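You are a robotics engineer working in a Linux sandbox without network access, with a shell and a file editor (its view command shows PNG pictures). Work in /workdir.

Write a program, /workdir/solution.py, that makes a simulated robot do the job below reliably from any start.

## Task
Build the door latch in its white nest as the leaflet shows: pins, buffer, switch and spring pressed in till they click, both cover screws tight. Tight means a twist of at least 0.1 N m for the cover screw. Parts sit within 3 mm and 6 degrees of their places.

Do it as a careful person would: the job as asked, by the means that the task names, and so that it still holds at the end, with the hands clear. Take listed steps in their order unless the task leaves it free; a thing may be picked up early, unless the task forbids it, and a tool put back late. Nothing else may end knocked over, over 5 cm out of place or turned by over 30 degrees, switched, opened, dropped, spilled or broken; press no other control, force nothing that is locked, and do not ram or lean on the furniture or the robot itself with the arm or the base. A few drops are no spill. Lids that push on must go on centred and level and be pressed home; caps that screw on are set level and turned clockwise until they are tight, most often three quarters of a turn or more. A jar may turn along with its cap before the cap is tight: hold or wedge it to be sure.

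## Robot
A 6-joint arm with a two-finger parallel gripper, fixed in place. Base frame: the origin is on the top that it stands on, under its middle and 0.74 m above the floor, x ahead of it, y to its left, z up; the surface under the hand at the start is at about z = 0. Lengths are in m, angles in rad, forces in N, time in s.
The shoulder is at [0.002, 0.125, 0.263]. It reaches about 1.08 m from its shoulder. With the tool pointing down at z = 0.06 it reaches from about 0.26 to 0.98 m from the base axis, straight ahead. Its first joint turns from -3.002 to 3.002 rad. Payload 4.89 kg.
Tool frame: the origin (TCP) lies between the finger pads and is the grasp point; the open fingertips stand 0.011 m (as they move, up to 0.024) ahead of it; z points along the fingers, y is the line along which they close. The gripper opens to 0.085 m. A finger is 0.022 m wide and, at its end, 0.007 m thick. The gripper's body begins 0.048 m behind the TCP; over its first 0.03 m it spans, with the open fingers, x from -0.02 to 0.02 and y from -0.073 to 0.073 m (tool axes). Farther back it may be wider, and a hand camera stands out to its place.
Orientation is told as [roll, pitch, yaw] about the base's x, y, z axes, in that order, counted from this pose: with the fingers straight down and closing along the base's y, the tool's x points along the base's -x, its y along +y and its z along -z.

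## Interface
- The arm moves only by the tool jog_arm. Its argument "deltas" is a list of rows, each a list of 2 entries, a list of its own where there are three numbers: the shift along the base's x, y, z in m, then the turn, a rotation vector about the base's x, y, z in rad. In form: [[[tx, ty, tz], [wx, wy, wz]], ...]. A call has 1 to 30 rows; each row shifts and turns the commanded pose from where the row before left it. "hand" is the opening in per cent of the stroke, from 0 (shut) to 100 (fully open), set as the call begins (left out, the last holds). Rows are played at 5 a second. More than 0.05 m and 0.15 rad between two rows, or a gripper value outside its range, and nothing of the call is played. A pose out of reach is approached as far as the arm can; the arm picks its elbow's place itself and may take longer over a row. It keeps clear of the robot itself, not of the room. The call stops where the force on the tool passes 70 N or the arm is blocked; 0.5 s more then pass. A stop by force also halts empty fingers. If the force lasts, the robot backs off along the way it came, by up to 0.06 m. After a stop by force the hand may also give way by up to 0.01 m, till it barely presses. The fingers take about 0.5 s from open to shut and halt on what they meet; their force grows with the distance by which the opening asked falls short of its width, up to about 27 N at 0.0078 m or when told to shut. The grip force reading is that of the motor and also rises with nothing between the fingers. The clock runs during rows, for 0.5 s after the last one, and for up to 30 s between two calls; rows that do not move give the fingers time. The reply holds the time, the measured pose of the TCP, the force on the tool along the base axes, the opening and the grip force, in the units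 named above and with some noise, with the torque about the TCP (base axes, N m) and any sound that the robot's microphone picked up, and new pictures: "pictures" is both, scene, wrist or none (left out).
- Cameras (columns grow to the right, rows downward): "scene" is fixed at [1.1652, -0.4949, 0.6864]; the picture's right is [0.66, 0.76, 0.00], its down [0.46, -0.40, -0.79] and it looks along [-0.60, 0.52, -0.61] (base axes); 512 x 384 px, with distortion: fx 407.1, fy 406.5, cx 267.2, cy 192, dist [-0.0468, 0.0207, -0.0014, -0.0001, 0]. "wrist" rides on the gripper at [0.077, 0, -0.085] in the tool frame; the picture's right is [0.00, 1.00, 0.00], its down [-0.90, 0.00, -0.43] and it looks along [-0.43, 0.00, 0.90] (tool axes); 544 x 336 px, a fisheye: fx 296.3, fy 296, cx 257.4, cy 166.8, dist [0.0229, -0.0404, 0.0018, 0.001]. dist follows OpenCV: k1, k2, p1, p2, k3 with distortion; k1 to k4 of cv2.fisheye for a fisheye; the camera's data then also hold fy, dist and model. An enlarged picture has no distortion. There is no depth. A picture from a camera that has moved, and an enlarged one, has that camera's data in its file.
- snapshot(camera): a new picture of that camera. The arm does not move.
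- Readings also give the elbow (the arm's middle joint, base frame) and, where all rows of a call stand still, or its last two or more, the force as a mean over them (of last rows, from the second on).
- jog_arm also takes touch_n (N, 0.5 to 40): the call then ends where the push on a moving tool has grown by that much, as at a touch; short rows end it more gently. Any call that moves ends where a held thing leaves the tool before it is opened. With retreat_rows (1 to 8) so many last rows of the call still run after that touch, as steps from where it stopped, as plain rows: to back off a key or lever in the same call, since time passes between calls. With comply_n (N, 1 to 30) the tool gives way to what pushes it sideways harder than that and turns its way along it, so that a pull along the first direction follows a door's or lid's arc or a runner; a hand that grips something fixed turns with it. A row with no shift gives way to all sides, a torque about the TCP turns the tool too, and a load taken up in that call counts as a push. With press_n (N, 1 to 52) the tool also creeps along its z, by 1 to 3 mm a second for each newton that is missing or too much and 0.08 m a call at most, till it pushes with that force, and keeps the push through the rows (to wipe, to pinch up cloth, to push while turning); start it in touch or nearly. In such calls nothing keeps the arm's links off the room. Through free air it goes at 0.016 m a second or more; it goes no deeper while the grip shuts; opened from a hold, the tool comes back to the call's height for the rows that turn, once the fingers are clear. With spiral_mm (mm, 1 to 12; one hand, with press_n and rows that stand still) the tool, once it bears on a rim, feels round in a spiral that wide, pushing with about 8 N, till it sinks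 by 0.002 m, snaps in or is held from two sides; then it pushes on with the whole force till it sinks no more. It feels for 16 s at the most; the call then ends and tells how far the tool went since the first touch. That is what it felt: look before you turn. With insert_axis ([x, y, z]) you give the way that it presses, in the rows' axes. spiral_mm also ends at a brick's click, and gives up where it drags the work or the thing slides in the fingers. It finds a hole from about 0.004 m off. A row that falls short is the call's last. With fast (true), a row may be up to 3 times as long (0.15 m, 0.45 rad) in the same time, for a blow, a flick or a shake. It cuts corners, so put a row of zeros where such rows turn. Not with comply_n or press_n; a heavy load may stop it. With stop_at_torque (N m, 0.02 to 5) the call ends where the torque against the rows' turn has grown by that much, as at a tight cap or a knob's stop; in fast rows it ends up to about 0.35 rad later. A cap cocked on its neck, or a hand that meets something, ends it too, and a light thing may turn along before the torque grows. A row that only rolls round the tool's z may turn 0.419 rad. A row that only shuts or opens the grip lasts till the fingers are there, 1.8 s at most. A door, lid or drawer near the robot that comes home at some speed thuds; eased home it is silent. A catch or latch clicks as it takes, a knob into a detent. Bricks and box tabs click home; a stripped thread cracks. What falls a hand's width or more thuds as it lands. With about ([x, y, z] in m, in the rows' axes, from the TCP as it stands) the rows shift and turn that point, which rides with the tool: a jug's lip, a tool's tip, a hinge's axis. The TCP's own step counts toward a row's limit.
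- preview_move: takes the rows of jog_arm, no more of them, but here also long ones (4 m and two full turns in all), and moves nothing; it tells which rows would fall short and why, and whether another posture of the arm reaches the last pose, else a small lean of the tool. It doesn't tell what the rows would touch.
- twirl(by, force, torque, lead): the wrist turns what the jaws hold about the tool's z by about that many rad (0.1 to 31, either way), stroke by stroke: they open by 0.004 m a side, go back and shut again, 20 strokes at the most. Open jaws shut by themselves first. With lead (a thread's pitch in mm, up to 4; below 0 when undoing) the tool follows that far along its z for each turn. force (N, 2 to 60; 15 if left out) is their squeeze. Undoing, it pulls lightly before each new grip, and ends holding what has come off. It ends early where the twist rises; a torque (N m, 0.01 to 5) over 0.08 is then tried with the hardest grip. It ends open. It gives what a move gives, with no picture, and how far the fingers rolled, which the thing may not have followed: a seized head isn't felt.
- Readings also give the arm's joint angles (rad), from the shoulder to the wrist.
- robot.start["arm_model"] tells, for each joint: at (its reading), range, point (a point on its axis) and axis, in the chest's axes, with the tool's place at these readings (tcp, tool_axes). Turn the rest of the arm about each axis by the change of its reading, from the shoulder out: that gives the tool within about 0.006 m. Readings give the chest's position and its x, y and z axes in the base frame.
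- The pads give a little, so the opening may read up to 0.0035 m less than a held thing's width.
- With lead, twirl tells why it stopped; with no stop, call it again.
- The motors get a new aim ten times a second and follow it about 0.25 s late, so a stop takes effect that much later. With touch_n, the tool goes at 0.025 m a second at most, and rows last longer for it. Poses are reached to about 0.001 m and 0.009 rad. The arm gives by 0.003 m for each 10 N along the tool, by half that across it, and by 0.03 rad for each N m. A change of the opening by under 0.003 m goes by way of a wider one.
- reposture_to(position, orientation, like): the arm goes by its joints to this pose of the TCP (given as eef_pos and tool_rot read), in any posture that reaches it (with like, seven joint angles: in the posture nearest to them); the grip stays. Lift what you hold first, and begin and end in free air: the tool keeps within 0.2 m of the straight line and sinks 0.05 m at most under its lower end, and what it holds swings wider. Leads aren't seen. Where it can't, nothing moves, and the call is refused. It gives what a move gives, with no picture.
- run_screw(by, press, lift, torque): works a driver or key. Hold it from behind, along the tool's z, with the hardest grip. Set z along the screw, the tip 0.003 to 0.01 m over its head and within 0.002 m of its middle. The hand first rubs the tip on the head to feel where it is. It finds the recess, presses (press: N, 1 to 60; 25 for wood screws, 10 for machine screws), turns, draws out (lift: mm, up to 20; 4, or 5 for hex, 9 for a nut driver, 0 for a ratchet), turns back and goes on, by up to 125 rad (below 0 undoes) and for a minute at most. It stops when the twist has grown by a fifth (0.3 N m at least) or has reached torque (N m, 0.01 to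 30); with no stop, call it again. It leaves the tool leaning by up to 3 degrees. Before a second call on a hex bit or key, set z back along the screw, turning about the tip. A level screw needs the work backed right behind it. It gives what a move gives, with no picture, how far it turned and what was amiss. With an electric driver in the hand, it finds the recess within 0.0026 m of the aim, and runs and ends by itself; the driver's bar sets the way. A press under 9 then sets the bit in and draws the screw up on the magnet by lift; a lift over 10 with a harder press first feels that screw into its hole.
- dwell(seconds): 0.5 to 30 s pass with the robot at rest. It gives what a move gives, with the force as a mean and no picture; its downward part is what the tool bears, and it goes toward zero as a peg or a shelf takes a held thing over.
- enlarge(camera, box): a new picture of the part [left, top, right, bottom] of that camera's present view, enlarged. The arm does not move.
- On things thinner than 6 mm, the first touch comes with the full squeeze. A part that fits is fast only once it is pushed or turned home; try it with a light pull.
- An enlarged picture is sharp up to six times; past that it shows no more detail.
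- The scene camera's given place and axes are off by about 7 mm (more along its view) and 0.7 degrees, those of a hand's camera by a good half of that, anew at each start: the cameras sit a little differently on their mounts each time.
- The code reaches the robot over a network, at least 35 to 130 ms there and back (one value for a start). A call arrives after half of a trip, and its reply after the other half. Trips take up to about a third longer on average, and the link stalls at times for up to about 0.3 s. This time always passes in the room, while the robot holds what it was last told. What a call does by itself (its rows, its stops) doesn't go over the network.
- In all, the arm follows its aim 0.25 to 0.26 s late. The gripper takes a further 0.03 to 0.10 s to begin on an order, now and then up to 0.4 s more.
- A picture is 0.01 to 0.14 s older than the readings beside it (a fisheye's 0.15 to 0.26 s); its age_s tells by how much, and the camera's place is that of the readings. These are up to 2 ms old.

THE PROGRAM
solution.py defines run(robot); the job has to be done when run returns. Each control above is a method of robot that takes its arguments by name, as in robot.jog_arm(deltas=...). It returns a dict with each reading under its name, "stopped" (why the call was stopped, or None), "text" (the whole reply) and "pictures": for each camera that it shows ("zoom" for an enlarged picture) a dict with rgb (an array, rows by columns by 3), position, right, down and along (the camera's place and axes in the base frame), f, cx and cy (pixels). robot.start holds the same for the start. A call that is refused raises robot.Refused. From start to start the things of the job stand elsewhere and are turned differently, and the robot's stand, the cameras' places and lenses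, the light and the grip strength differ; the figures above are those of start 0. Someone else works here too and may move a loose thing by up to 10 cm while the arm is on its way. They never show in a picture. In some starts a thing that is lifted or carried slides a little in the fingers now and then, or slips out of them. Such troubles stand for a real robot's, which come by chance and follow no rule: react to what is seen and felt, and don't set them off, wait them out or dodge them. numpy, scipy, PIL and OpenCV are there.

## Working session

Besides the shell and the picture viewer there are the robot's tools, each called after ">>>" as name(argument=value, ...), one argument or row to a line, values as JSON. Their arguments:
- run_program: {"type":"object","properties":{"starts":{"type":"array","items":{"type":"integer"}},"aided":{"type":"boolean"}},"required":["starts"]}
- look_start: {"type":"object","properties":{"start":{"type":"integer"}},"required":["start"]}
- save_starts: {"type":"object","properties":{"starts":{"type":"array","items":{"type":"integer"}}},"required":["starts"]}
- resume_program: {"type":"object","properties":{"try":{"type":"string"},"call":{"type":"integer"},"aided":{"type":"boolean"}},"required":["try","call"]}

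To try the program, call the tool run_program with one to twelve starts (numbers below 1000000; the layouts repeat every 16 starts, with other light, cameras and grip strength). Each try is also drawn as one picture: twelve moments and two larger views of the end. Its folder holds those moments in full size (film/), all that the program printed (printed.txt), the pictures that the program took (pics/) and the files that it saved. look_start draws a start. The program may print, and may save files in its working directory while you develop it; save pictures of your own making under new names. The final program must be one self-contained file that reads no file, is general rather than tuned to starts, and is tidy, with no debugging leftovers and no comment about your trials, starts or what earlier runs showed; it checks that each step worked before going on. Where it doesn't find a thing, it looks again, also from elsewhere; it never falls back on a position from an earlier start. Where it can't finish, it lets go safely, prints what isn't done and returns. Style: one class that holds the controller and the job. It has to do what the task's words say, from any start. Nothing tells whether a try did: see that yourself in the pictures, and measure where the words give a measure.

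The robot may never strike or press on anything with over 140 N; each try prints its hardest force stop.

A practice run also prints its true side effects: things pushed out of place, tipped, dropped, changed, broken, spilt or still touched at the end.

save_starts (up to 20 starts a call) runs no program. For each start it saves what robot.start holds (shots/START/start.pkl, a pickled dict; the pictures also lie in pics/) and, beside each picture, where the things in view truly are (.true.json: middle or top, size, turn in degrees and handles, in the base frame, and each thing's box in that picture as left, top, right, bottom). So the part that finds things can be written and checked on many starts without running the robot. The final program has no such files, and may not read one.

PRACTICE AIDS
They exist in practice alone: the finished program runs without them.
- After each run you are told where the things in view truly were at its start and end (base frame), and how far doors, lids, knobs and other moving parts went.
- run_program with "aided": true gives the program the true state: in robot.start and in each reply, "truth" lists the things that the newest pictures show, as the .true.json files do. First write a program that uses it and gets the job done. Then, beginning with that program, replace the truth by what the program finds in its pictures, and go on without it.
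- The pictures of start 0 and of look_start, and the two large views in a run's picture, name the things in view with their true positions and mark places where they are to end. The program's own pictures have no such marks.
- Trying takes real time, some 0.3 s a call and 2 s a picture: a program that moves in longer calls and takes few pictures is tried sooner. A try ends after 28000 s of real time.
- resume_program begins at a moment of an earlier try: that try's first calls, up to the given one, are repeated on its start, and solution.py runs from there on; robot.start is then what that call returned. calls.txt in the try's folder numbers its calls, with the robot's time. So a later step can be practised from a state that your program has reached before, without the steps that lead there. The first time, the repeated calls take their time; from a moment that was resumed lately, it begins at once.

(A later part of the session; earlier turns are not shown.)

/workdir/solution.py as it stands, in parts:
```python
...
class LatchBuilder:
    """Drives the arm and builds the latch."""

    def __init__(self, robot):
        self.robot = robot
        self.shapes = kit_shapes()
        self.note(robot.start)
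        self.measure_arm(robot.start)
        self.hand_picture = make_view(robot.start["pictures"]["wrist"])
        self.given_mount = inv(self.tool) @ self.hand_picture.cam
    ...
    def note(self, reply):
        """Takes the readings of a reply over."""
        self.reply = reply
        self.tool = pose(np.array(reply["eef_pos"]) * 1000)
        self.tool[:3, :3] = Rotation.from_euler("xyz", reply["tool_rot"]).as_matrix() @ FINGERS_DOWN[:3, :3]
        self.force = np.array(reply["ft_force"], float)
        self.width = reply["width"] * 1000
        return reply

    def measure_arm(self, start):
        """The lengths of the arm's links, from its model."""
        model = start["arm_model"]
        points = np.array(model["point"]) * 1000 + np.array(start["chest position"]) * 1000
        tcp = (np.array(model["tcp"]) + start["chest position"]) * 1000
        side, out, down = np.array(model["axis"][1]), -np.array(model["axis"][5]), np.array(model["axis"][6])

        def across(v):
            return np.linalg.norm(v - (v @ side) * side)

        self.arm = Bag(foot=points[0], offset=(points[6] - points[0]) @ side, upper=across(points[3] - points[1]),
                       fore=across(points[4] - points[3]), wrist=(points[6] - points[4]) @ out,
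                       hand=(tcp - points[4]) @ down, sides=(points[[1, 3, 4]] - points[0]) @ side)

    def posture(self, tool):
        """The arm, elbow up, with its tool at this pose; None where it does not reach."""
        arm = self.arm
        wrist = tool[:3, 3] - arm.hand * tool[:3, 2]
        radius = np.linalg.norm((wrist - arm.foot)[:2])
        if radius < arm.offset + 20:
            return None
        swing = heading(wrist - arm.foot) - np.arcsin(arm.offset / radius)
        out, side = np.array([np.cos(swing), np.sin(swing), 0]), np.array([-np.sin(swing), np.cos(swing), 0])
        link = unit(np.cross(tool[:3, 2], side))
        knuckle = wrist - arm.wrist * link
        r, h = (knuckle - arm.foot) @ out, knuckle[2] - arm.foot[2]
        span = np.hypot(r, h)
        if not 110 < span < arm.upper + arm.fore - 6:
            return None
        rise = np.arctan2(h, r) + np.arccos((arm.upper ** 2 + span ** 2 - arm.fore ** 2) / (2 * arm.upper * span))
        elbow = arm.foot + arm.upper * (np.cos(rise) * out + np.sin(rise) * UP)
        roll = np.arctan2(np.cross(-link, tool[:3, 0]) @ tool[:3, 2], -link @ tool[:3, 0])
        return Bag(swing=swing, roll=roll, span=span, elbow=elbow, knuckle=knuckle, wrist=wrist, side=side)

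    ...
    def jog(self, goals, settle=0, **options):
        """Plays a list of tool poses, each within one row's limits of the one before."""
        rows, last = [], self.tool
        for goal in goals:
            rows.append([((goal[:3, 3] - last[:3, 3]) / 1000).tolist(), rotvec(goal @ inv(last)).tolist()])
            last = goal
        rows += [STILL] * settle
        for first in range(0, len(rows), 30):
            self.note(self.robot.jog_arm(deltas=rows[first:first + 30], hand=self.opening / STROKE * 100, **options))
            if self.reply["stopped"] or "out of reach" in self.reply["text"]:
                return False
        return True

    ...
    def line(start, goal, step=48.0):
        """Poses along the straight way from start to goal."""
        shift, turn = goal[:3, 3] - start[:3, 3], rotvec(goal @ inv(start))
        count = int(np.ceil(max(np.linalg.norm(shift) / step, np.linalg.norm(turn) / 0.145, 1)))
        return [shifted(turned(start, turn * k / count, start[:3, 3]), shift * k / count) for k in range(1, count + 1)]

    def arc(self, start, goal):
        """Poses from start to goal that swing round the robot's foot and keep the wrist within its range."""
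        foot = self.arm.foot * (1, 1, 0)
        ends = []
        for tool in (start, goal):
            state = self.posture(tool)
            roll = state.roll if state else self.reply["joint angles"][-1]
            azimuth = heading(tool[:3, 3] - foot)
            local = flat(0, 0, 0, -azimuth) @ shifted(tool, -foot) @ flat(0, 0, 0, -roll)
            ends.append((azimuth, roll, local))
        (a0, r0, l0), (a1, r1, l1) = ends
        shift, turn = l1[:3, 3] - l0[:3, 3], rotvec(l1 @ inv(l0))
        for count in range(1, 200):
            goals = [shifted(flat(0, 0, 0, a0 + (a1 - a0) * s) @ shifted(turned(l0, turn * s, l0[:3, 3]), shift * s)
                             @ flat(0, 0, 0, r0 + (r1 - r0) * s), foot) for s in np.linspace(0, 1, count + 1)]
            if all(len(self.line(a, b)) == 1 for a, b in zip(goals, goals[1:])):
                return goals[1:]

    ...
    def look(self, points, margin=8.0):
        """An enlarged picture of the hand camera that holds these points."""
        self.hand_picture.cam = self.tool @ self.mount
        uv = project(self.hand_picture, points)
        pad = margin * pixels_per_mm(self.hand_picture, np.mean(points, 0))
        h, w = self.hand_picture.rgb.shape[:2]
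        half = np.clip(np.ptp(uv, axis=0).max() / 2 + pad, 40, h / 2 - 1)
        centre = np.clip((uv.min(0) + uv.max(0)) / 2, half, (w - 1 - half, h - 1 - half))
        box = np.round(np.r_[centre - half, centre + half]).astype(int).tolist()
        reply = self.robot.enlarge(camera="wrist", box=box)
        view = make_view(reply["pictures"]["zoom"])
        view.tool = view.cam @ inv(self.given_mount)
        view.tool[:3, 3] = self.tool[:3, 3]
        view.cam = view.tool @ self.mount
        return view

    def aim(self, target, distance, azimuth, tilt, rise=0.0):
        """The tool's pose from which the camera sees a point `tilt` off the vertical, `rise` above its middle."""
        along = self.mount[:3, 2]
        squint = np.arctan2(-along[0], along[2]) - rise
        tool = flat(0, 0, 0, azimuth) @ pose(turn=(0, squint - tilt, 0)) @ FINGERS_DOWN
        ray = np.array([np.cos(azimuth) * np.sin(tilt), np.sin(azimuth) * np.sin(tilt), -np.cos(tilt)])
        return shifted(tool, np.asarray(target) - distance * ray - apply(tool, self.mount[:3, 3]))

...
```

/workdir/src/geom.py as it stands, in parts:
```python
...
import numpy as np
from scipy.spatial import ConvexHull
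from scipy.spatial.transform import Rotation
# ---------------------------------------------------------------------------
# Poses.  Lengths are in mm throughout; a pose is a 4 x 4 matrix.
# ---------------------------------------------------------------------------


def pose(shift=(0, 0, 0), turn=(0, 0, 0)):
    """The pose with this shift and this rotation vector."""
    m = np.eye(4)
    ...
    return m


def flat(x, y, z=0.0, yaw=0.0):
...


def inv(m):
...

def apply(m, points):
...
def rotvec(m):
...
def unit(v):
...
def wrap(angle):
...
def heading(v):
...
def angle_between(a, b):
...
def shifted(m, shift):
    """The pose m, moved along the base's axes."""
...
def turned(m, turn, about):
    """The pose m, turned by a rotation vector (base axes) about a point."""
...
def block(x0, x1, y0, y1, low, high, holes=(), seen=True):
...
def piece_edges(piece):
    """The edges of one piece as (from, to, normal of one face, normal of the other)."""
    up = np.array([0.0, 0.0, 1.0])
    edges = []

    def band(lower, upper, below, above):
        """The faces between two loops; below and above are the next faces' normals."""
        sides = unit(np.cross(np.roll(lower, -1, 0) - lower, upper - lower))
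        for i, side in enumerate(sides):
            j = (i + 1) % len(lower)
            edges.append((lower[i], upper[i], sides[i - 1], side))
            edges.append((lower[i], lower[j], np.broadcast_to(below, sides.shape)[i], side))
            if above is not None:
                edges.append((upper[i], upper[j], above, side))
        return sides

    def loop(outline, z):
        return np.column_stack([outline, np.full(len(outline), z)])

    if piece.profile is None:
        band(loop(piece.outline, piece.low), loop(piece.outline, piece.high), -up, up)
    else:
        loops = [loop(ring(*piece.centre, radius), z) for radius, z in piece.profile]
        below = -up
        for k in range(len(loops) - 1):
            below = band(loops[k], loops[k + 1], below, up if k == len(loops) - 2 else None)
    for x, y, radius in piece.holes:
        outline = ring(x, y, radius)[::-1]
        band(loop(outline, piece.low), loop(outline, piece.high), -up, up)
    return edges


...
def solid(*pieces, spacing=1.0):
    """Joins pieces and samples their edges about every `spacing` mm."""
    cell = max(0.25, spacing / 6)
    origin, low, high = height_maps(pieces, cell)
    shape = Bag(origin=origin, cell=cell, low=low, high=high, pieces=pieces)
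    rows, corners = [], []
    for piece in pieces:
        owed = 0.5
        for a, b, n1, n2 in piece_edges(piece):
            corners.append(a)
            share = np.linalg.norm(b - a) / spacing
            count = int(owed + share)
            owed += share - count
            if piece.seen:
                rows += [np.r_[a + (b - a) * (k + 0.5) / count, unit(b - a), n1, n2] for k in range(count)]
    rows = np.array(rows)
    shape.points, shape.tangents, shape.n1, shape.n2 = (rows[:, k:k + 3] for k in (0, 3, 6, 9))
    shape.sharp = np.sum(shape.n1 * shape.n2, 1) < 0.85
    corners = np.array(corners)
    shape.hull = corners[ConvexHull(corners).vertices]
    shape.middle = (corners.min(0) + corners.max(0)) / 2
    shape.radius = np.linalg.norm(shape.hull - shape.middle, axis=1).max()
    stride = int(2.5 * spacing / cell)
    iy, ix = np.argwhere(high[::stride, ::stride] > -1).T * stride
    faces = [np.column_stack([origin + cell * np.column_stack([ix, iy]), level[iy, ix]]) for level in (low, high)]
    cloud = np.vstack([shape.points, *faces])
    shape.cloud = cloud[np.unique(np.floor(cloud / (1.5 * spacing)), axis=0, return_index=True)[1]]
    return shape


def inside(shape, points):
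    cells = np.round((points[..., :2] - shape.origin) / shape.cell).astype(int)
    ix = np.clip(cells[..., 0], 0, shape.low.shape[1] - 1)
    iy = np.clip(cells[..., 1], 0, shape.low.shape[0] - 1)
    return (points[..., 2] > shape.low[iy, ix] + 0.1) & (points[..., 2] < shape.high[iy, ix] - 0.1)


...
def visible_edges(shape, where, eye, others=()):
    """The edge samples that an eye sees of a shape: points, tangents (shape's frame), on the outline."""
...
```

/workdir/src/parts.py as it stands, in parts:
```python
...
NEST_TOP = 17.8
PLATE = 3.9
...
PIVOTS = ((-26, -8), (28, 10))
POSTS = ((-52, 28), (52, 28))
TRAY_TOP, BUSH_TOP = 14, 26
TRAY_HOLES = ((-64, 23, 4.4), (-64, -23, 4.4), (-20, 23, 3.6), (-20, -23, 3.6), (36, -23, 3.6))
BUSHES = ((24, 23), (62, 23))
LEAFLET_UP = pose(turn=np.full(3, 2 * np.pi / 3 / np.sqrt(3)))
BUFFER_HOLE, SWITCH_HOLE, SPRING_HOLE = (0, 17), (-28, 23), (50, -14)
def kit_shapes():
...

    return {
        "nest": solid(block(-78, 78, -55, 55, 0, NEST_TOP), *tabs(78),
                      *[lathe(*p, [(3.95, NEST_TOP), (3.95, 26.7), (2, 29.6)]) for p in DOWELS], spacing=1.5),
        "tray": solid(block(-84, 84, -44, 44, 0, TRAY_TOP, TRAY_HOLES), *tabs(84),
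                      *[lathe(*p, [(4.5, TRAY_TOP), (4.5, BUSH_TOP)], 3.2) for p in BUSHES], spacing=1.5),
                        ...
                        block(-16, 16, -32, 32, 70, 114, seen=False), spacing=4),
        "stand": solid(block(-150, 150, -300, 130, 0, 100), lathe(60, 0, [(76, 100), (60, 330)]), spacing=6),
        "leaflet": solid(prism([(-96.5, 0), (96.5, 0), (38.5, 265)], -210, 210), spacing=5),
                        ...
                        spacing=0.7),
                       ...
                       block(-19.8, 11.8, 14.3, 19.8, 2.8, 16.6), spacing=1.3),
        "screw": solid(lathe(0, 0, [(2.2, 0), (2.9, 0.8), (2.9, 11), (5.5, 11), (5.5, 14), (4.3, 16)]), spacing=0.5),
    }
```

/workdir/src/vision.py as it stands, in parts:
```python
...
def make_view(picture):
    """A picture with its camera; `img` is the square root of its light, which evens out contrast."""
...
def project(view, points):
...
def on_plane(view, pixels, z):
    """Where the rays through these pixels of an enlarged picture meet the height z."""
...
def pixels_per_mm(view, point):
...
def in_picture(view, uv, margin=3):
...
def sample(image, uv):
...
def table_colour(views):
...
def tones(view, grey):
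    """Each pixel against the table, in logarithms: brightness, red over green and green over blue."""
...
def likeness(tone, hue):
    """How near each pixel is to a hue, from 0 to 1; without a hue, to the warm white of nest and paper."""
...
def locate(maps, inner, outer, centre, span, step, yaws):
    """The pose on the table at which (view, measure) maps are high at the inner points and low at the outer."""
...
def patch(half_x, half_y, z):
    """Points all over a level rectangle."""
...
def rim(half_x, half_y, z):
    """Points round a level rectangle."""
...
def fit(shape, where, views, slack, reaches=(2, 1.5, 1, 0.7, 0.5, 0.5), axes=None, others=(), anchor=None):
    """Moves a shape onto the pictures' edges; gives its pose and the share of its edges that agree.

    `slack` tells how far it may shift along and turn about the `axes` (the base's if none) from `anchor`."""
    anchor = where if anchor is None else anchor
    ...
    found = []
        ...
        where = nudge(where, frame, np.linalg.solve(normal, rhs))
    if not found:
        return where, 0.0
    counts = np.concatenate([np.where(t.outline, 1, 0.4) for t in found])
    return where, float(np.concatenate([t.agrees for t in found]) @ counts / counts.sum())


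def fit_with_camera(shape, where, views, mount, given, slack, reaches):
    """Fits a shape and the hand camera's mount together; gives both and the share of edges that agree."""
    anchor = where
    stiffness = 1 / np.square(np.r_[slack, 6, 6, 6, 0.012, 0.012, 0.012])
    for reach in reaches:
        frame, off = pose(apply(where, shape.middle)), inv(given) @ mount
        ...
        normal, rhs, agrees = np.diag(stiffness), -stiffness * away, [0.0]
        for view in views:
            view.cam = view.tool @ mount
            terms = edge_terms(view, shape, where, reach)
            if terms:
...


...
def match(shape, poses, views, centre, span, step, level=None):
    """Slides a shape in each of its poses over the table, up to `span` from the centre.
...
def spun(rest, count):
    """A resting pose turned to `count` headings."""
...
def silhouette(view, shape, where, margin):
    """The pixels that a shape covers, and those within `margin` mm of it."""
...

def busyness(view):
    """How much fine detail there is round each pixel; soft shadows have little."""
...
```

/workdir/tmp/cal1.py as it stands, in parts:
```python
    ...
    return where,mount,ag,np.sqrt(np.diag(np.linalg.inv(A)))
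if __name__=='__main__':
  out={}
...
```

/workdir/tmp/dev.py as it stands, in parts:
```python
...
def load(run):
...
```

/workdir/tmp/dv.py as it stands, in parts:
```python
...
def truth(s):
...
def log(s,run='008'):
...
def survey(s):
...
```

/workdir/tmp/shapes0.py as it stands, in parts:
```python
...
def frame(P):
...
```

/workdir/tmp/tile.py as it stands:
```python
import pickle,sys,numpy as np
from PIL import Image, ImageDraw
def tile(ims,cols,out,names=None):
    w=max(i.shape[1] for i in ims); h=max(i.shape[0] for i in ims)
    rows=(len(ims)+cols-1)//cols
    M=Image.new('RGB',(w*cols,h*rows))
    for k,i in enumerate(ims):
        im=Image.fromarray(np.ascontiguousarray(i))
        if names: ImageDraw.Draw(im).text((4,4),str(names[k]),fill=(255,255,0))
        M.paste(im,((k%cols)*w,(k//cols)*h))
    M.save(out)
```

View /workdir/tmp/a.png

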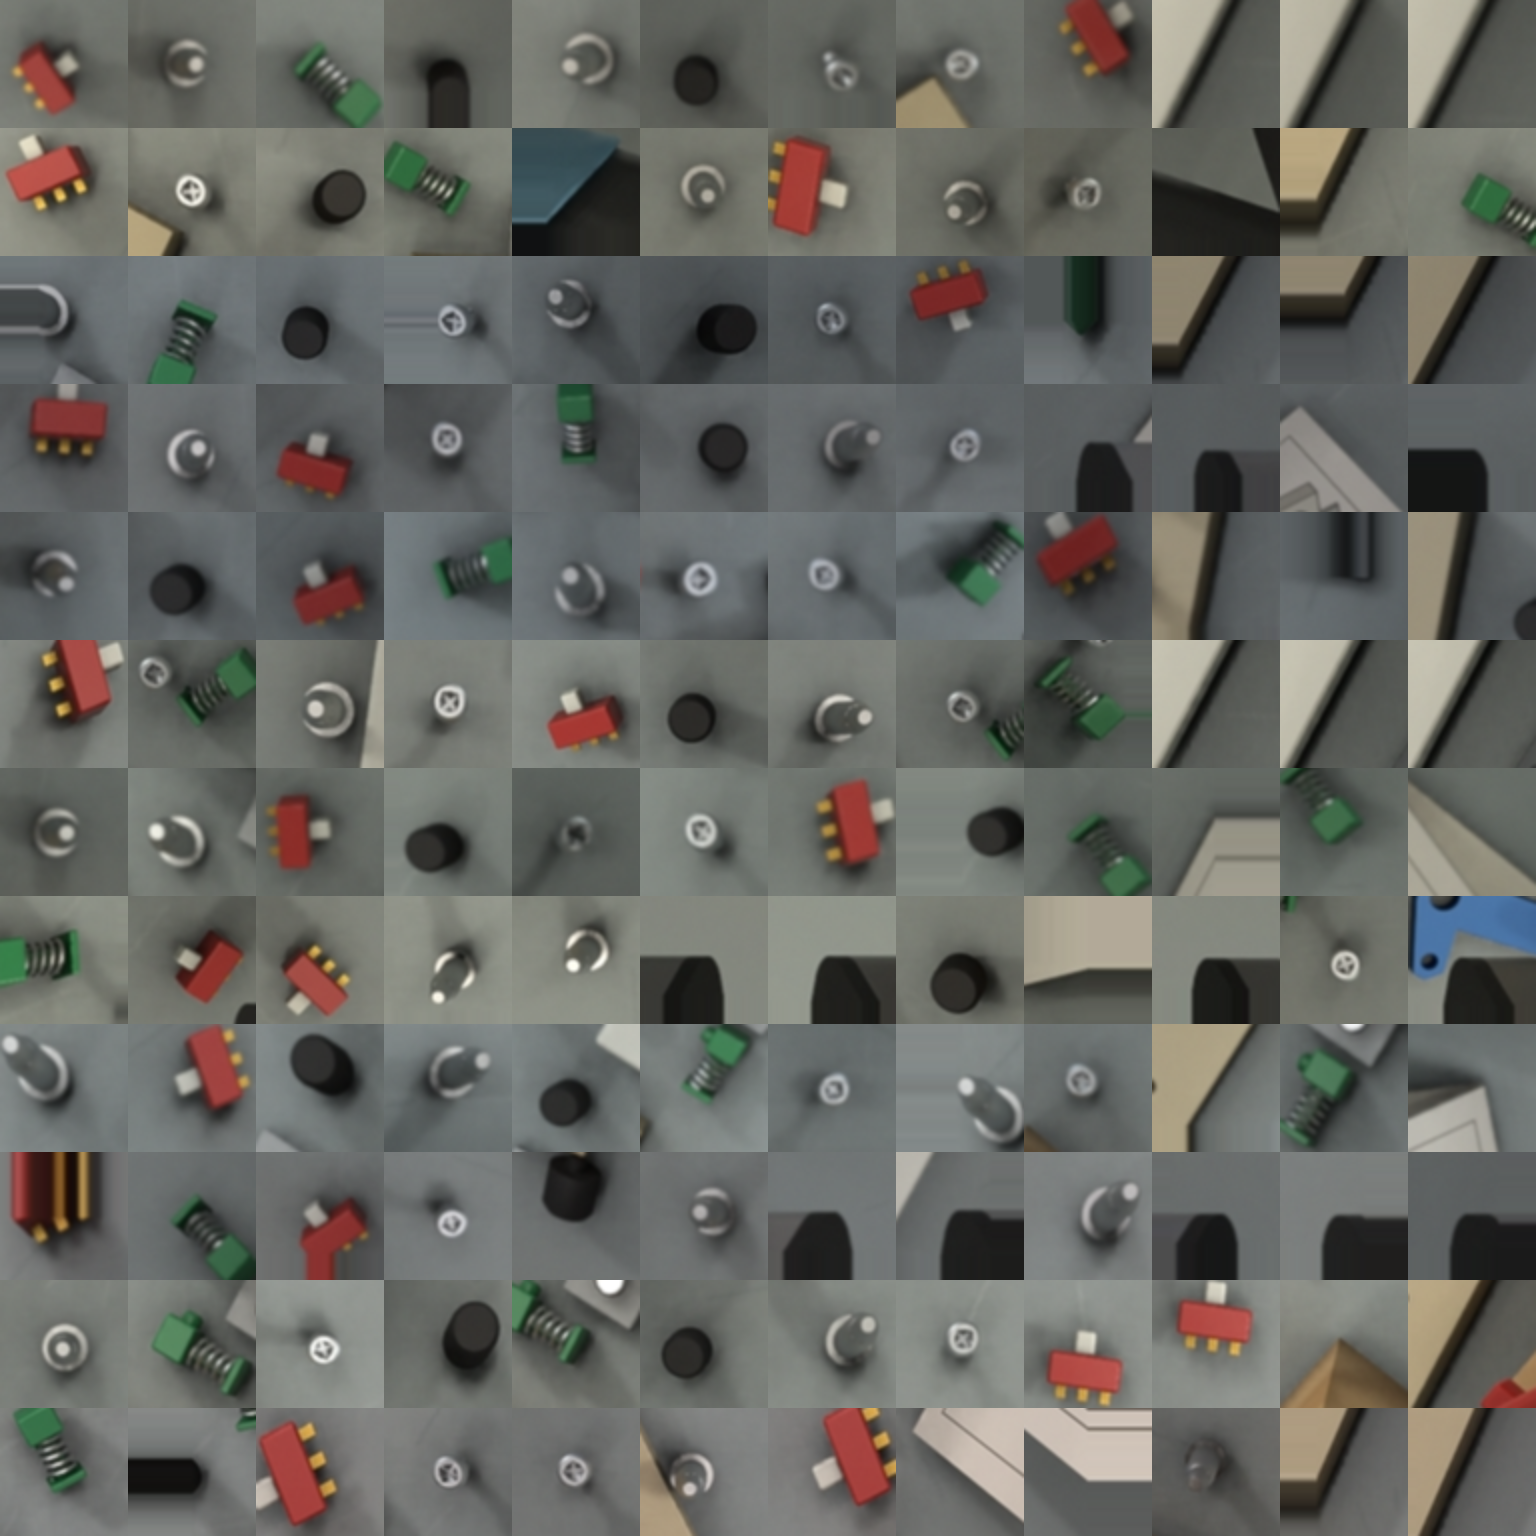

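```bash
cd /workdir && head -c 600 runs/008_start0/printed.txt; echo; head -c 1500 runs/008_start0/calls.txt; echo; ls runs/008_start0 runs/008_start0/film | head -40; python3 - <<'EOF'
import pickle
L=pickle.load(open('/workdir/shots/0/start.pkl','rb')); print(L.keys()); print(L['arm_model']); print(L['text'] if 'text' in L else '')
EOF
```

```text
namespace(foot=array([ 6.020e+01, -1.000e-01,  2.629e+02]), offset=np.float64(134.00893999999997), upper=np.float64(425.0683842163629), fore=np.float64(392.04863915106364), wrist=np.float64(99.98454), hand=np.float64(242.09818), sides=array([138.02812,   7.03174,   6.96436]))
[(array([602.3, 119.4,  -0. ]), 0.46), (array([602.4, 119.4,  -0. ]), 0.4)]
time 73.17149901390076

1 1.5 s jog_arm
2 4.3 s jog_arm
3 4.3 s enlarge
4 4.4 s snapshot
5 7.4 s jog_arm
6 7.4 s enlarge
7 9.8 s jog_arm
8 9.8 s enlarge
9 11.9 s jog_arm
10 12.0 s enlarge
11 16.8 s jog_arm
12 16.8 s enlarge
13 19.1 s jog_arm
14 19.2 s enlarge
15 24.1 s jog_arm
16 24.2 s enlarge
17 26.3 s jog_arm
18 26.4 s enlarge
19 32.9 s jog_arm
20 32.9 s enlarge
21 39.5 s jog_arm
22 40.2 s jog_arm
23 42.4 s jog_arm
24 42.4 s enlarge
25 45.6 s jog_arm
26 45.6 s enlarge
27 50.8 s jog_arm
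28 50.8 s enlarge
29 54.0 s jog_arm

runs/008_start0:
calls.txt
film
film.png
log.pkl
pics
printed.txt
solution.py

runs/008_start0/film:
00_0s.png
01_7s.png
02_7s.png
03_17s.png
04_24s.png
05_33s.png
06_33s.png
07_40s.png
08_46s.png
09_51s.png
10_51s.png
11_54s.png
dict_keys(['stopped', 'text', 'clock', 'eef_pos', 'tool_rot', 'ft_force', 'torque', 'width', 'grasp_force', 'joint angles', 'elbow', 'chest position', 'chest axes', 'pictures', 'arm_model'])
{'at': [0.43476, -0.15289, 0.0, 2.00224, 1.84848, 1.57027, 0.43459], 'range': [[-2.96706, 2.96706], [-1.65806, 1.95477], [0.0, 0.0], [0.03491, 2.86234], [-1.15192, 4.76475], [-2.96706, 2.96706], [-3.05433, 3.05433]], 'point': [[0.06, 0.0, 0.0], [0.0019, 0.1252, 0.0], [0.0019, 0.1252, 0.0], [-0.0017, -0.0209, 0.4201], [0.3402, 0.1378, 0.3123], [0.2867, 0.253, 0.3123], [0.3773, 0.2951, 0.2122]], 'axis': [[0.0, 0.0, 1.0], [-0.4212, 0.907, 0.0], [0.0, 0.0, 0.0], [-0.4212, 0.907, 0.0], [0.4212, -0.907, 0.0], [-0.907, -0.4212, 0.0008], [-0.0009, 0.0002, -1.0]], 'slides': [False, False, False, False, False, False, False], 'tcp': [0.3772, 0.2952, 0.0702], 'tool_axes': [[-1.0, -0.0001, 0.0009], [-0.0001, 1.0, 0.0002], [-0.0009, 0.0002, -1.0]]}
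clock: 0.0
eef_pos: [0.377, 0.295, 0.3332]
tool_rot: [0.0, 0.002, 0.0]
ft_force: [0.0, -0.1, 0.3]
torque: [-0.01, 0.0, 0.0]
width: 0.085
grasp_force: 0.0
joint angles: [0.435, -0.154, 0.0, 2.002, 1.848, 1.571, 0.435]
elbow: [-0.0005, -0.0175, 0.6842]
chest position: [0.0002, -0.0001, 0.2629]
chest axes: [[1.0, -0.0002, 0.0], [0.0002, 1.0, 0.0], [0.0, 0.0, 1.0]]
```

```bash
cd /workdir && python3 - <<'EOF'
import sys; sys.path.insert(0,'tmp')
from dv import *
L,N,M,V=survey(10)
for k,t in truth(10).items():
    if 'screw' in k or 'buff' in k: print(k,t,apply(inv(N),np.array(t['centre'])*1000))
ims=[cv2.resize(v.rgb,None,fx=1,fy=1) for v in V[2:6]]
tile(ims,4,'tmp/a.png')
L7=pickle.load(open('runs/007_start7/log.pkl','rb'))
print([l[0] for l in L7])
ims=[l[1]['rgb'] for l in L7 if 'screw' in l[0]][:8]
tile(ims,4,'tmp/b.png')
EOF
```

```text
rubber buffer {'name': 'rubber buffer', 'centre': [0.437, 0.809, 0.008], 'size': [0.015, 0.015, 0.018], 'yaw': 141.0, 'tilt': 90, 'foot_top_z': [-0.003, 0.018], 'box': [359, 328, 370, 340]} [331.29  -6.4    7.97]
cover screw {'name': 'cover screw', 'centre': [0.441, 0.619, 0.008], 'size': [0.011, 0.011, 0.016], 'yaw': 42.0, 'tilt': 0, 'foot_top_z': [0.0, 0.016], 'box': [263, 285, 269, 294]} [ 200.03 -143.83    7.97]
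cover screw2 {'name': 'cover screw', 'centre': [0.368, 0.713, 0.01], 'size': [0.011, 0.011, 0.016], 'yaw': 65.0, 'tilt': 0, 'foot_top_z': [0.002, 0.018], 'box': [328, 280, 334, 286]} [214.65 -25.72   9.97]
['still', 'still', 'still', 'still', 'latch frame_0', 'latch frame_1', 'latch frame_2', 'latch frame_3', 'latch frame_4', 'latch frame_5', 'latch claw_0', 'latch claw_1', 'latch claw_2', 'latch claw_3', 'latch claw_4', 'latch claw_5', 'latch pawl_0', 'latch pawl_1', 'latch pawl_2', 'latch pawl_3', 'latch pawl_4', 'latch pawl_5', 'release lever_0', 'release lever_1', 'release lever_2', 'release lever_3', 'release lever_4', 'release lever_5', 'latch cover_0', 'latch cover_1', 'latch cover_2', 'latch cover_3', 'latch cover_4', 'latch cover_5', 'pivot pin2_0', 'pivot pin2_1', 'pivot pin2_2', 'pivot pin2_3', 'pivot pin2_4', 'pivot pin2_5', 'pivot pin2_6', 'rubber buffer_0', 'rubber buffer_1', 'rubber buffer_2', 'rubber buffer_3', 'rubber buffer_4', 'rubber buffer_5', 'rubber buffer_6', 'micro switch_0', 'micro switch_1', 'micro switch_2', 'micro switch_3', 'micro switch_4', 'micro switch_5', 'micro switch_6', 'pawl spring_0', 'pawl spring_1', 'pawl spring_2', 'pawl spring_3', 'pawl spring_4', 'pawl spring_5', 'pawl spring_6', 'nest_0', 'nest_1', 'nest_2', 'nest_3', 'nest_4']Traceback (most recent call last):
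  File "<stdin>", line 11, in <module>
  File "/workdir/tmp/tile.py", line 4, in tile
    w=max(i.shape[1] for i in ims); h=max(i.shape[0] for i in ims)
ValueError: max() iterable argument is empty
```

View /workdir/tmp/a.png

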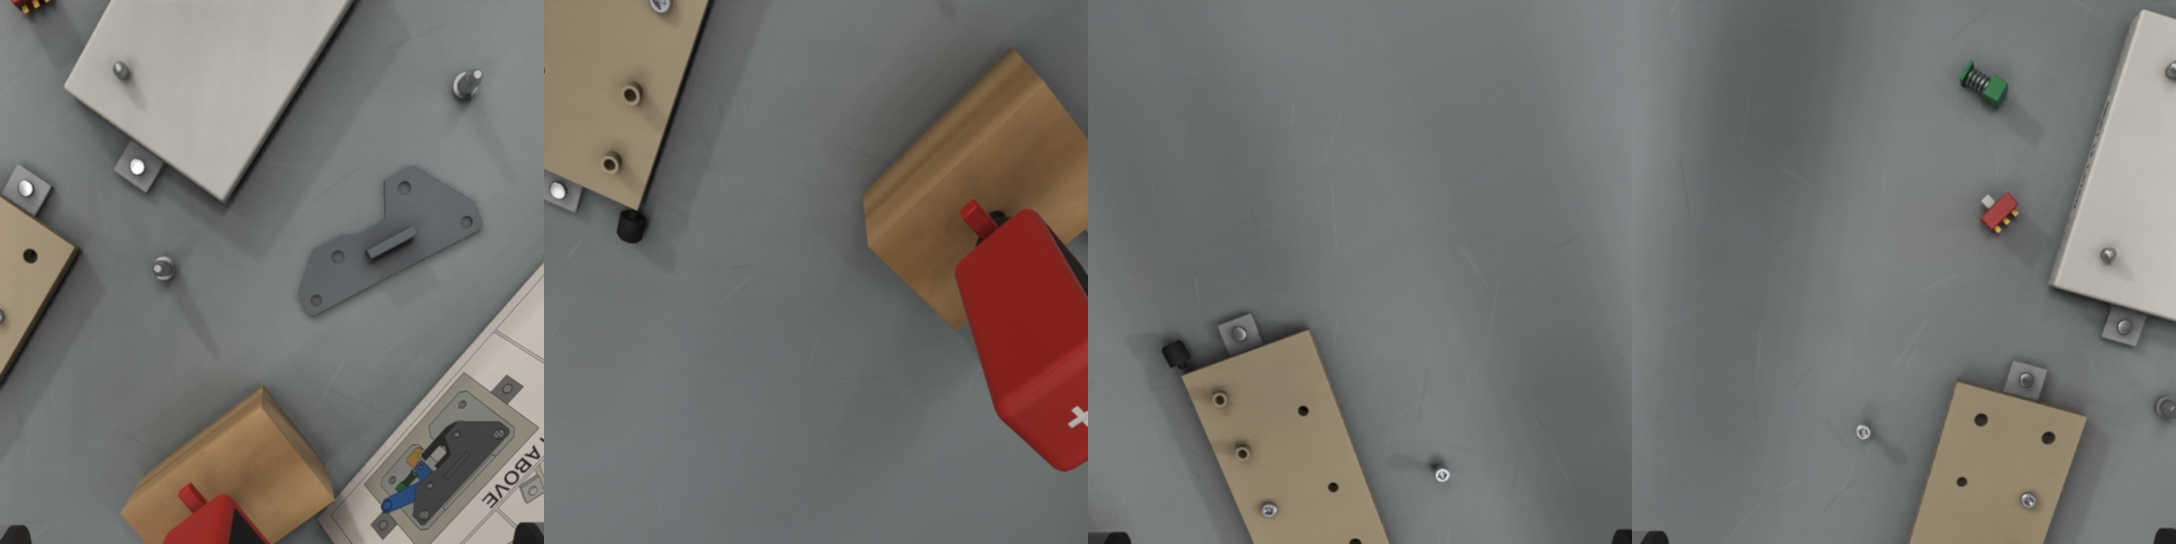

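```bash
cd /workdir && python3 - <<'EOF'
s=open('src/geom.py').read()
a=s.index("    stride = int(2.5"); b=s.index("    return shape\n\n\ndef inside")
s=s[:a]+'''    step = max(1.0, 1.6 * spacing)
    lattice = np.stack(np.meshgrid(*[np.arange(a - step / 2, b + step, step)
                                     for a, b in zip(corners.min(0), corners.max(0))], indexing="ij"), -1)
    filled = inside(shape, lattice)
    shape.centre = lattice[filled].mean(0)
    cloud = np.vstack([shape.points, lattice[filled & ~binary_erosion(filled)]])
    shape.cloud = cloud[np.unique(np.floor(cloud / step), axis=0, return_index=True)[1]]
    shape.round = all(p.profile is not None and p.centre == (0, 0) for p in pieces)
    if shape.round:
        shape.centre[:2] = 0
'''+s[b:]
s=s.replace("from scipy.spatial import ConvexHull","from scipy.ndimage import binary_erosion\nfrom scipy.spatial import ConvexHull")
s+='''

def resting_poses(shape):
    """The poses in which a shape can lie on the plane z = 0, the most upright first."""
    planes = ConvexHull(shape.hull).equations
    feet = shape.centre - (planes[:, :3] @ shape.centre + planes[:, 3])[:, None] * planes[:, :3]
    downs = []
    for down in sorted(planes[(feet @ planes[:, :3].T + planes[:, 3]).max(1) < 0.01, :3], key=lambda n: n[2]):
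        down = np.array([-np.hypot(*down[:2]), 0, down[2]]) if shape.round else down
        if all(angle_between(down, other) > 0.12 for other in downs):
            downs.append(down)
    poses = [pose(turn=unit(np.cross(down, -UP) + (0, -1e-6, 0)) * angle_between(down, -UP)) for down in downs]
    return [shifted(p, (0, 0, -apply(p, shape.hull)[:, 2].min())) for p in poses]


def box_gap(points, low, high):
    """The distance from a box to the nearest of the points."""
    outside = np.maximum(np.maximum(low - points[:, :3], points[:, :3] - high), 0)
    return np.min(np.sqrt(np.einsum("ij,ij->i", outside, outside)) - points[:, 3], initial=99.0)


def line_gap(points, a, b):
    """The distance from the line between a and b to the nearest of the points."""
    rays = points[:, :3] - a
    rays -= np.clip(rays @ (b - a) / max((b - a) @ (b - a), 1e-9), 0, 1)[:, None] * (b - a)
    return np.min(np.linalg.norm(rays, axis=1) - points[:, 3], initial=999.0)
'''
s=s.replace('''# Poses.  Lengths are in mm throughout; a pose is a 4 x 4 matrix.
# ---------------------------------------------------------------------------

''','''# Poses.  Lengths are in mm throughout; a pose is a 4 x 4 matrix.
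# ---------------------------------------------------------------------------

UP = np.array([0.0, 0.0, 1.0])

''')
s=s.replace("    up = np.array([0.0, 0.0, 1.0])\n","").replace("-up, up)","-UP, UP)").replace("below = -up","below = -UP").replace("below, up if","below, UP if")
open('src/geom.py','w').write(s)
s=open('src/parts.py').read()
s=s.replace("[(2.2, 0), (2.9, 0.8), (2.9, 11), (5.5, 11), (5.5, 14), (4.3, 16)]","[(2.2, 0), (2.9, 0.8), (2.9, 12), (5.5, 12), (5.5, 14.5), (4.2, 16)]")
open('src/parts.py','w').write(s)
EOF
python3 - <<'EOF'
import sys,time; sys.path.insert(0,'/workdir/tmp')
from dv import *
t=time.time(); S=kit_shapes(); print(time.time()-t,{k:len(s.cloud) for k,s in S.items()})
for k in 'frame cover claw pawl lever pin screw buffer switch spring'.split():
    print(k,S[k].centre,[(np.degrees(rotvec(p))[:2].round(0).tolist(),round(apply(p,S[k].centre)[2],1)) for p in resting_poses(S[k])])
EOF
```

```text
0.5806169509887695 {'nest': 7802, 'tray': 6974, 'driver': 1551, 'stand': 5675, 'leaflet': 5328, 'frame': 6199, 'pin': 1390, 'buffer': 1357, 'switch': 1181, 'spring': 1123, 'claw': 2226, 'pawl': 1402, 'lever': 1793, 'cover': 1635, 'screw': 655}
frame [-0.52  5.23  3.43] [([0.0, 0.0], np.float64(3.4)), ([-0.0, -90.0], np.float64(64.5)), ([90.0, -0.0], np.float64(47.2)), ([-90.0, -0.0], np.float64(36.8)), ([0.0, 90.0], np.float64(65.5)), ([163.0, -0.0], np.float64(14.1))]
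cover [-3.89 16.37  2.48] [([0.0, 0.0], np.float64(2.5)), ([50.0, -75.0], np.float64(45.9)), ([-90.0, -0.0], np.float64(19.6)), ([86.0, 26.0], np.float64(29.2)), ([-140.0, -0.0], np.float64(13.0)), ([157.0, -0.0], np.float64(13.8)), ([-0.0, -180.0], np.float64(14.1))]
claw [10.99 -0.81  5.36] [([0.0, 0.0], np.float64(5.4)), ([90.0, -0.0], np.float64(16.0)), ([-12.0, 89.0], np.float64(28.2)), ([-90.0, -0.0], np.float64(16.6)), ([-11.0, -89.0], np.float64(25.7)), ([-22.0, 167.0], np.float64(10.1))]
pawl [ -4.51 -17.97   4.9 ] [([0.0, 0.0], np.float64(4.9)), ([-20.0, -88.0], np.float64(10.3)), ([90.0, -0.0], np.float64(26.6)), ([23.0, 87.0], np.float64(10.5)), ([-88.0, 20.0], np.float64(29.2)), ([-33.0, -143.0], np.float64(9.8)), ([37.0, 142.0], np.float64(9.9)), ([-73.0, -141.0], np.float64(10.1)), ([-5.0, 159.0], np.float64(10.2)), ([-161.0, -50.0], np.float64(10.0)), ([-150.0, 80.0], np.float64(10.0))]
lever [ 21.74 -14.3    4.58] [([0.0, 0.0], np.float64(4.6)), ([-80.0, 42.0], np.float64(11.8)), ([90.0, -0.0], np.float64(16.6)), ([22.0, 87.0], np.float64(32.7)), ([-7.0, -90.0], np.float64(32.6)), ([98.0, -0.0], np.float64(16.6)), ([-89.0, 47.0], np.float64(11.8)), ([-120.0, 43.0], np.float64(13.2)), ([-12.0, -165.0], np.float64(9.5))]
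pin [ 0.   0.  12.5] [([0.0, 0.0], np.float64(12.5)), ([-0.0, -98.0], np.float64(6.0)), ([-0.0, -180.0], np.float64(16.7))]
screw [ 0.    0.   10.41] [([0.0, 0.0], np.float64(10.4)), ([0.0, -77.0], np.float64(5.0)), ([-0.0, -131.0], np.float64(6.8)), ([-0.0, -180.0], np.float64(5.6))]
buffer [ 0.    0.   10.45] [([0.0, 0.0], np.float64(10.4)), ([0.0, -34.0], np.float64(9.7)), ([-0.0, -90.0], np.float64(7.5)), ([-0.0, -127.0], np.float64(9.2)), ([-0.0, -180.0], np.float64(7.3))]
switch [-0.03 -0.51  9.97] [([0.0, 0.0], np.float64(10.0)), ([-10.0, 19.0], np.float64(10.1)), ([6.0, 20.0], np.float64(9.9)), ([6.0, -20.0], np.float64(9.9)), ([-14.0, -17.0], np.float64(10.1)), ([38.0, -7.0], np.float64(8.7)), ([-52.0, -0.0], np.float64(8.2)), ([-0.0, -90.0], np.float64(10.7)), ([-44.0, -78.0], np.float64(11.9)), ([0.0, 90.0], np.float64(10.8)), ([-44.0, 78.0], np.float64(12.0)), ([64.0, 64.0], np.float64(10.6)), ([71.0, -55.0], np.float64(9.9)), ([90.0, -0.0], np.float64(11.2)), ([-121.0, -0.0], np.float64(7.8)), ([-0.0, -180.0], np.float64(6.4))]
spring [-6.92  0.01 10.04] [([0.0, -14.0], np.float64(8.6)), ([0.0, 58.0], np.float64(13.1)), ([90.0, -0.0], np.float64(5.8)), ([-0.0, -90.0], np.float64(14.5)), ([-90.0, -0.0], np.float64(5.8)), ([0.0, 90.0], np.float64(11.7)), ([0.0, 180.0], np.float64(5.9))]
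```

```bash
cd /workdir && python3 - <<'EOF'
s=open('src/vision.py').read()
s=s.replace('''    """Moves a shape onto the pictures' edges; gives its pose and the share of its edges that agree.

''','''    """Moves a shape onto the pictures' edges; gives its pose, the share of its edges that agree and their weight.

''')
s=s.replace('''    if not found:
        return where, 0.0
    counts = np.concatenate([np.where(t.outline, 1, 0.4) for t in found])
    return where, float(np.concatenate([t.agrees for t in found]) @ counts / counts.sum())''','''    if not found:
        return Bag(where=where, agreement=0.0, evidence=-99.0)
    lengths = np.concatenate([np.where(t.outline, 1, 0.4) for t in found]) * shape.spacing
    agreement = float(np.concatenate([t.agrees for t in found]) @ lengths / lengths.sum())
    return Bag(where=where, agreement=agreement, evidence=(agreement - 0.45) * lengths.sum() / len(found))''')
a=s.index('def busyness')
s=s[:a]+'''def drawn_edges(view, shape, where, margin):
    """The pixels within `margin` mm of the edges that a shape shows."""
    mask = np.ones(view.rgb.shape[:2], np.uint8)
    uv = project(view, apply(where, visible_edges(shape, where, view.cam[:3, 3])[0]))
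    columns, rows = uv[in_picture(view, uv, 0)].round().astype(int).T
    mask[rows, columns] = 0
    return cv2.distanceTransform(mask, cv2.DIST_L2, 3) <= margin * pixels_per_mm(view, apply(where, shape.middle))


def busy_spots(view):
    """The places with much fine detail in the free part of a picture, as (strength, pixel); shadows have little."""
    scale = pixels_per_mm(view, on_plane(view, np.array(view.rgb.shape[1::-1]) / 2, 0))
    light = np.log(view.rgb.astype(np.float32).mean(2) + 20)
    detail = cv2.GaussianBlur(light, (0, 0), 0.7 * scale) - cv2.GaussianBlur(light, (0, 0), 1.8 * scale)
    strength = np.sqrt(cv2.GaussianBlur(detail ** 2 * view.free, (0, 0), 3.5 * scale))
    peaks = strength == cv2.dilate(strength, np.ones((int(14 * scale) | 1,) * 2, np.uint8))
    return [(strength[i, j], np.array([j, i])) for i, j in np.argwhere(peaks & (strength > 0.025))]
'''
open('src/vision.py','w').write(s)
s=open('src/geom.py').read()
s=s.replace("Bag(origin=origin, cell=cell,","Bag(origin=origin, cell=cell, spacing=spacing,")
open('src/geom.py','w').write(s)

s=open('src/parts.py').read()
s=s.replace("TRAY_TOP, BUSH_TOP = 14, 26","TRAY_TOP, BUSH_TOP = 14, 26")
s=s.replace('''        "stand": solid(''','''        "finger": solid(block(-11, 11, 0, 7.5, -38, 0), block(-14, 14, 0, 31, -62, -38), spacing=3),
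        "stand": solid(''')
s+='''

def grip(point, angles, width, cost=0.0):
    """A way to hold a part: a point just under the top of the gripped faces and the headings of the closing line."""
    return Bag(point=point, angles=np.radians(angles), width=width, cost=cost)


ALONG_X, ALONG_Y, ALL_ROUND = (0, 180), (90, 270), range(0, 360, 15)
GRIPS = {
    "frame": [grip((0, 40.3, 17), ALONG_Y, 3.4)] + [grip((*p, 20), ALL_ROUND, 13, 12) for p in POSTS],
    "pin": [grip((0, 0, 18), (90,), 10)],
    "buffer": [grip((0, 0, 13.5), (90,), 15)],
    "switch": [grip((1, -3.5, 12), ALONG_Y, 16.5), grip((0, 0, 14), ALONG_X, 21.5, 2)],
    "spring": [grip((0, 0, 14), ALONG_Y, 11.6), grip((-8.3, 0, 13.5), ALONG_X, 26.2, 6)],
    "claw": [grip((0, 0, 14.5), ALL_ROUND, 18), grip((12, -0.5, 7.5), ALONG_Y, 32.6, 2)],
    "pawl": [grip((0, 0, 7.5), (-20, -12, 160, 168), 21.6), grip((-5.8, -26, 7.5), ALONG_X, 11.6, 1),
             grip((-5.9, -24, 13.5), ALL_ROUND, 5, 6)],
    "lever": [grip((24, -12.1, 4), (64, 244), 17.4), grip((46, -23.2, 16), ALL_ROUND, 12, 6)],
    "cover": [grip((-4, 17.05, 14), ALONG_Y, 5.5), grip((-4, 17.05, 14), ALONG_X, 31.6, 6)],
    "screw": [grip((0, 0, 14.5), (90,), 11)],
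}
HUES = {"pawl": (0.22, 0.75), "lever": (-0.5, -0.46), "switch": (0.85, 0.03), "spring": (-0.48, 0.27),
        "tray": (0.12, 0.19), "block": (0.28, 0.34), "driver": (1.07, 0.09)}
FACES = {"frame": PLATE, "cover": 2.8, "claw": 9.85, "pawl": 9.85, "lever": 5.75}
SMALL = ("switch", "spring", "buffer", "pin", "screw")

# The leaflet's steps: a part and its place on the frame.
STEPS = [("frame", (0, 0, 0)), ("pin", (*PIVOTS[0], 0.2)), ("pin", (*PIVOTS[1], 0.2)),
         ("buffer", (*BUFFER_HOLE, 0.2)), ("switch", (*SWITCH_HOLE, 0.2)), ("spring", (*SPRING_HOLE, 0.2)),
         ("claw", (*PIVOTS[0], 6)), ("pawl", (*PIVOTS[1], 6)), ("lever", (*PIVOTS[1], 16)), ("cover", (0, 0, 23)),
         ("screw", (*POSTS[0], 14)), ("screw", (*POSTS[1], 14))]

# ---------------------------------------------------------------------------
# The hand.
# ---------------------------------------------------------------------------

FINGERS_DOWN = np.diag([-1.0, 1.0, -1.0, 1.0])
STROKE = 85.0


def tip_reach(opening):
    """How far the fingertips stand ahead of the tool's origin."""
    return np.sqrt(57.5 ** 2 - (opening / 2 - 5.5) ** 2) - 33.3


def hand_boxes(inner, outer):
    """Boxes (low, high, margin) round the hand's half at y > 0 while it opens from inner to outer."""
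    tip = tip_reach(inner)
    return [(np.array(low, float), np.array(high, float), margin) for low, high, margin in (
        ((-11, inner / 2, -30), (11, outer / 2 + 7.5, tip), 0),
        ((-14, inner / 2, -48), (14, outer / 2 + 31, tip - 37), 1),
        ((-20, 0, -80), (20, 73, -48), 2),
        ((-42, 0, -200), (42, 62, -78), 2),
        ((20, 0, -115), (100, 26, -68), 2))]


def holds(kind):
    """All the tool's poses, in a part's frame, that hold it; the best first."""
    found = []
    for grip, pitch, depth, side in itertools.product(
            GRIPS[kind], np.radians((0, 10, -10, 15, -15, 20, -20, 30, -30, 45, -45, 60, -60, 70, -70)),
            (9, 7, 5, 4, 3, 2, 1.2, 0.5), (0, 4, -4, 8, -8)):
        cost = grip.cost + 8 * abs(pitch) + 4 * np.exp(-depth / 2.5) + (side / 6) ** 2
        tail = pose(turn=(0, pitch, 0)) @ FINGERS_DOWN @ pose((side, 0, depth - tip_reach(grip.width)))
        found += [Bag(cost=cost, tool=flat(*grip.point, angle - np.pi / 2) @ tail, width=grip.width)
                  for angle in grip.angles]
    return sorted(found, key=lambda hold: hold.cost)
'''
open('src/parts.py','w').write(s)
s=open('src/geom.py').read()
s="import itertools\n"+s
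s=s.replace("iy, ix = ","iy, ix = ")
open('src/geom.py','w').write(s)
EOF
cat > src/ctrl.py <<'EOF'
from parts import *

STILL = [[0, 0, 0], [0, 0, 0]]
ON_TABLE = (3, 3, 0.05, 1e-4, 1e-4, 0.1)
MARGINS = {"leaflet": 9, "driver": 8, "stand": 5, "tray": 1.5, "nest": 0.8}


class Unfinished(Exception):
    """A step that could not be done."""


class LatchBuilder:
    """Drives the arm and builds the latch."""

    def __init__(self, robot):
        self.robot = robot
        self.shapes = kit_shapes()
        self.rests = {kind: resting_poses(self.shapes[kind]) for kind in GRIPS}
        self.note(robot.start)
        self.measure_arm(robot.start)
        self.hand_picture = make_view(robot.start["pictures"]["wrist"])
        self.given_mount = inv(self.tool) @ self.hand_picture.cam
        self.mount = self.given_mount.copy()
        self.opening = STROKE
        self.grey = None
        self.fixed = {"stand": self.thing("stand", np.eye(4))}
        self.loose, self.built, self.held = [], [], None

    def thing(self, kind, where, agreement=1.0):
        return Bag(kind=kind, shape=self.shapes[kind], where=where, agreement=agreement)

    # ----- readings and kinematics -----

    def note(self, reply):
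        """Takes the readings of a reply over."""
        self.reply = reply
        self.tool = pose(np.array(reply["eef_pos"]) * 1000)
        self.tool[:3, :3] = Rotation.from_euler("xyz", reply["tool_rot"]).as_matrix() @ FINGERS_DOWN[:3, :3]
        self.force = np.array(reply["ft_force"], float)
        self.width = reply["width"] * 1000
        return reply

    def measure_arm(self, start):
        """The lengths of the arm's links, from its model."""
        model = start["arm_model"]
        points = np.array(model["point"]) * 1000 + np.array(start["chest position"]) * 1000
        tcp = (np.array(model["tcp"]) + start["chest position"]) * 1000
        side, out, down = np.array(model["axis"][1]), -np.array(model["axis"][5]), np.array(model["axis"][6])

        def across(v):
            return np.linalg.norm(v - (v @ side) * side)

        self.arm = Bag(foot=points[0], offset=(points[6] - points[0]) @ side, upper=across(points[3] - points[1]),
                       fore=across(points[4] - points[3]), wrist=(points[6] - points[4]) @ out,
                       hand=(tcp - points[4]) @ down)

    def posture(self, tool):
        """The arm, elbow up, with its tool at this pose; None where it does not reach."""
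        arm = self.arm
        wrist = tool[:3, 3] - arm.hand * tool[:3, 2]
        radius = np.linalg.norm((wrist - arm.foot)[:2])
        if radius < arm.offset + 20:
            return None
        swing = heading(wrist - arm.foot) - np.arcsin(arm.offset / radius)
        out, side = np.array([np.cos(swing), np.sin(swing), 0]), np.array([-np.sin(swing), np.cos(swing), 0])
        link = unit(np.cross(tool[:3, 2], side))
        knuckle = wrist - arm.wrist * link
        r, h = (knuckle - arm.foot) @ out, knuckle[2] - arm.foot[2]
        span = np.hypot(r, h)
        if not (r > 0 and 125 < span < arm.upper + arm.fore - 8):
            return None
        rise = np.arctan2(h, r) + np.arccos((arm.upper ** 2 + span ** 2 - arm.fore ** 2) / (2 * arm.upper * span))
        elbow = arm.foot + arm.upper * (np.cos(rise) * out + np.sin(rise) * UP)
        roll = np.arctan2(np.cross(-link, tool[:3, 0]) @ tool[:3, 2], -link @ tool[:3, 0])
        shift = arm.offset * side
        links = ((wrist, knuckle), (knuckle, knuckle - shift), (knuckle - shift, elbow), (elbow + shift, arm.foot + shift))
        return Bag(roll=roll, span=span, links=links, skew=abs(tool[:3, 2] @ side))

    # ----- keeping clear -----

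    def obstacles(self, without=None, near=None):
        """Points (x, y, z, margin) on all known things: all of them, and those of the tall things."""
        clouds = []
        for thing in [*self.fixed.values(), *self.built, *self.loose]:
            if thing is not without:
                cloud = apply(thing.where, thing.shape.cloud)
                clouds.append(np.column_stack([cloud, np.full(len(cloud), MARGINS.get(thing.kind, 0.0))]))
        points = np.vstack(clouds)
        away = np.zeros(len(points)) if near is None else np.linalg.norm(points[:, :2] - near[:2], axis=1)
        rough = points[(points[:, 2] > 60) | (np.arange(len(points)) % 7 == 0)]
        return Bag(fine=points[away < 60] if near is not None else rough, rough=rough[rough[:, 2] > 8],
                   tall=points[(points[:, 2] > 60) & (points[:, 3] > MARGINS["stand"])])

    def clearance(self, tool, boxes, obstacles, least=-99.0):
        """How far the hand and arm stay from the table and the obstacles; it stops looking below `least`."""
        arm = self.posture(tool)
        if arm is None or abs(arm.roll) > 2.95 or arm.skew > 0.9:
            return -99.0
        up = tool[2, :3]
        gap = min(tool[2, 3] + np.minimum(up * low, up * high)[[0, 2]].sum() - abs(up[1]) * high[1] + 1 - 2 * margin
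                  for low, high, margin in boxes)
        for points, group in ((obstacles.fine, boxes[:1]), (obstacles.rough, boxes[1:])):
            if gap < least:
                return gap
            local = points.copy()
            local[:, :3] = (points[:, :3] - tool[:3, 3]) @ tool[:3, :3]
            local[:, 1] = np.abs(local[:, 1])
            local = local[(local[:, 1] < 100) & (np.abs(local[:, 0]) < 130)]
            gap = min([gap] + [box_gap(local, low, high) - margin for low, high, margin in group])
        if gap < least:
            return gap
        return min([gap] + [min(line_gap(obstacles.tall, a, b), a[2], b[2]) - 58 for a, b in arm.links])

    def hazard(self, tool, boxes, obstacles):
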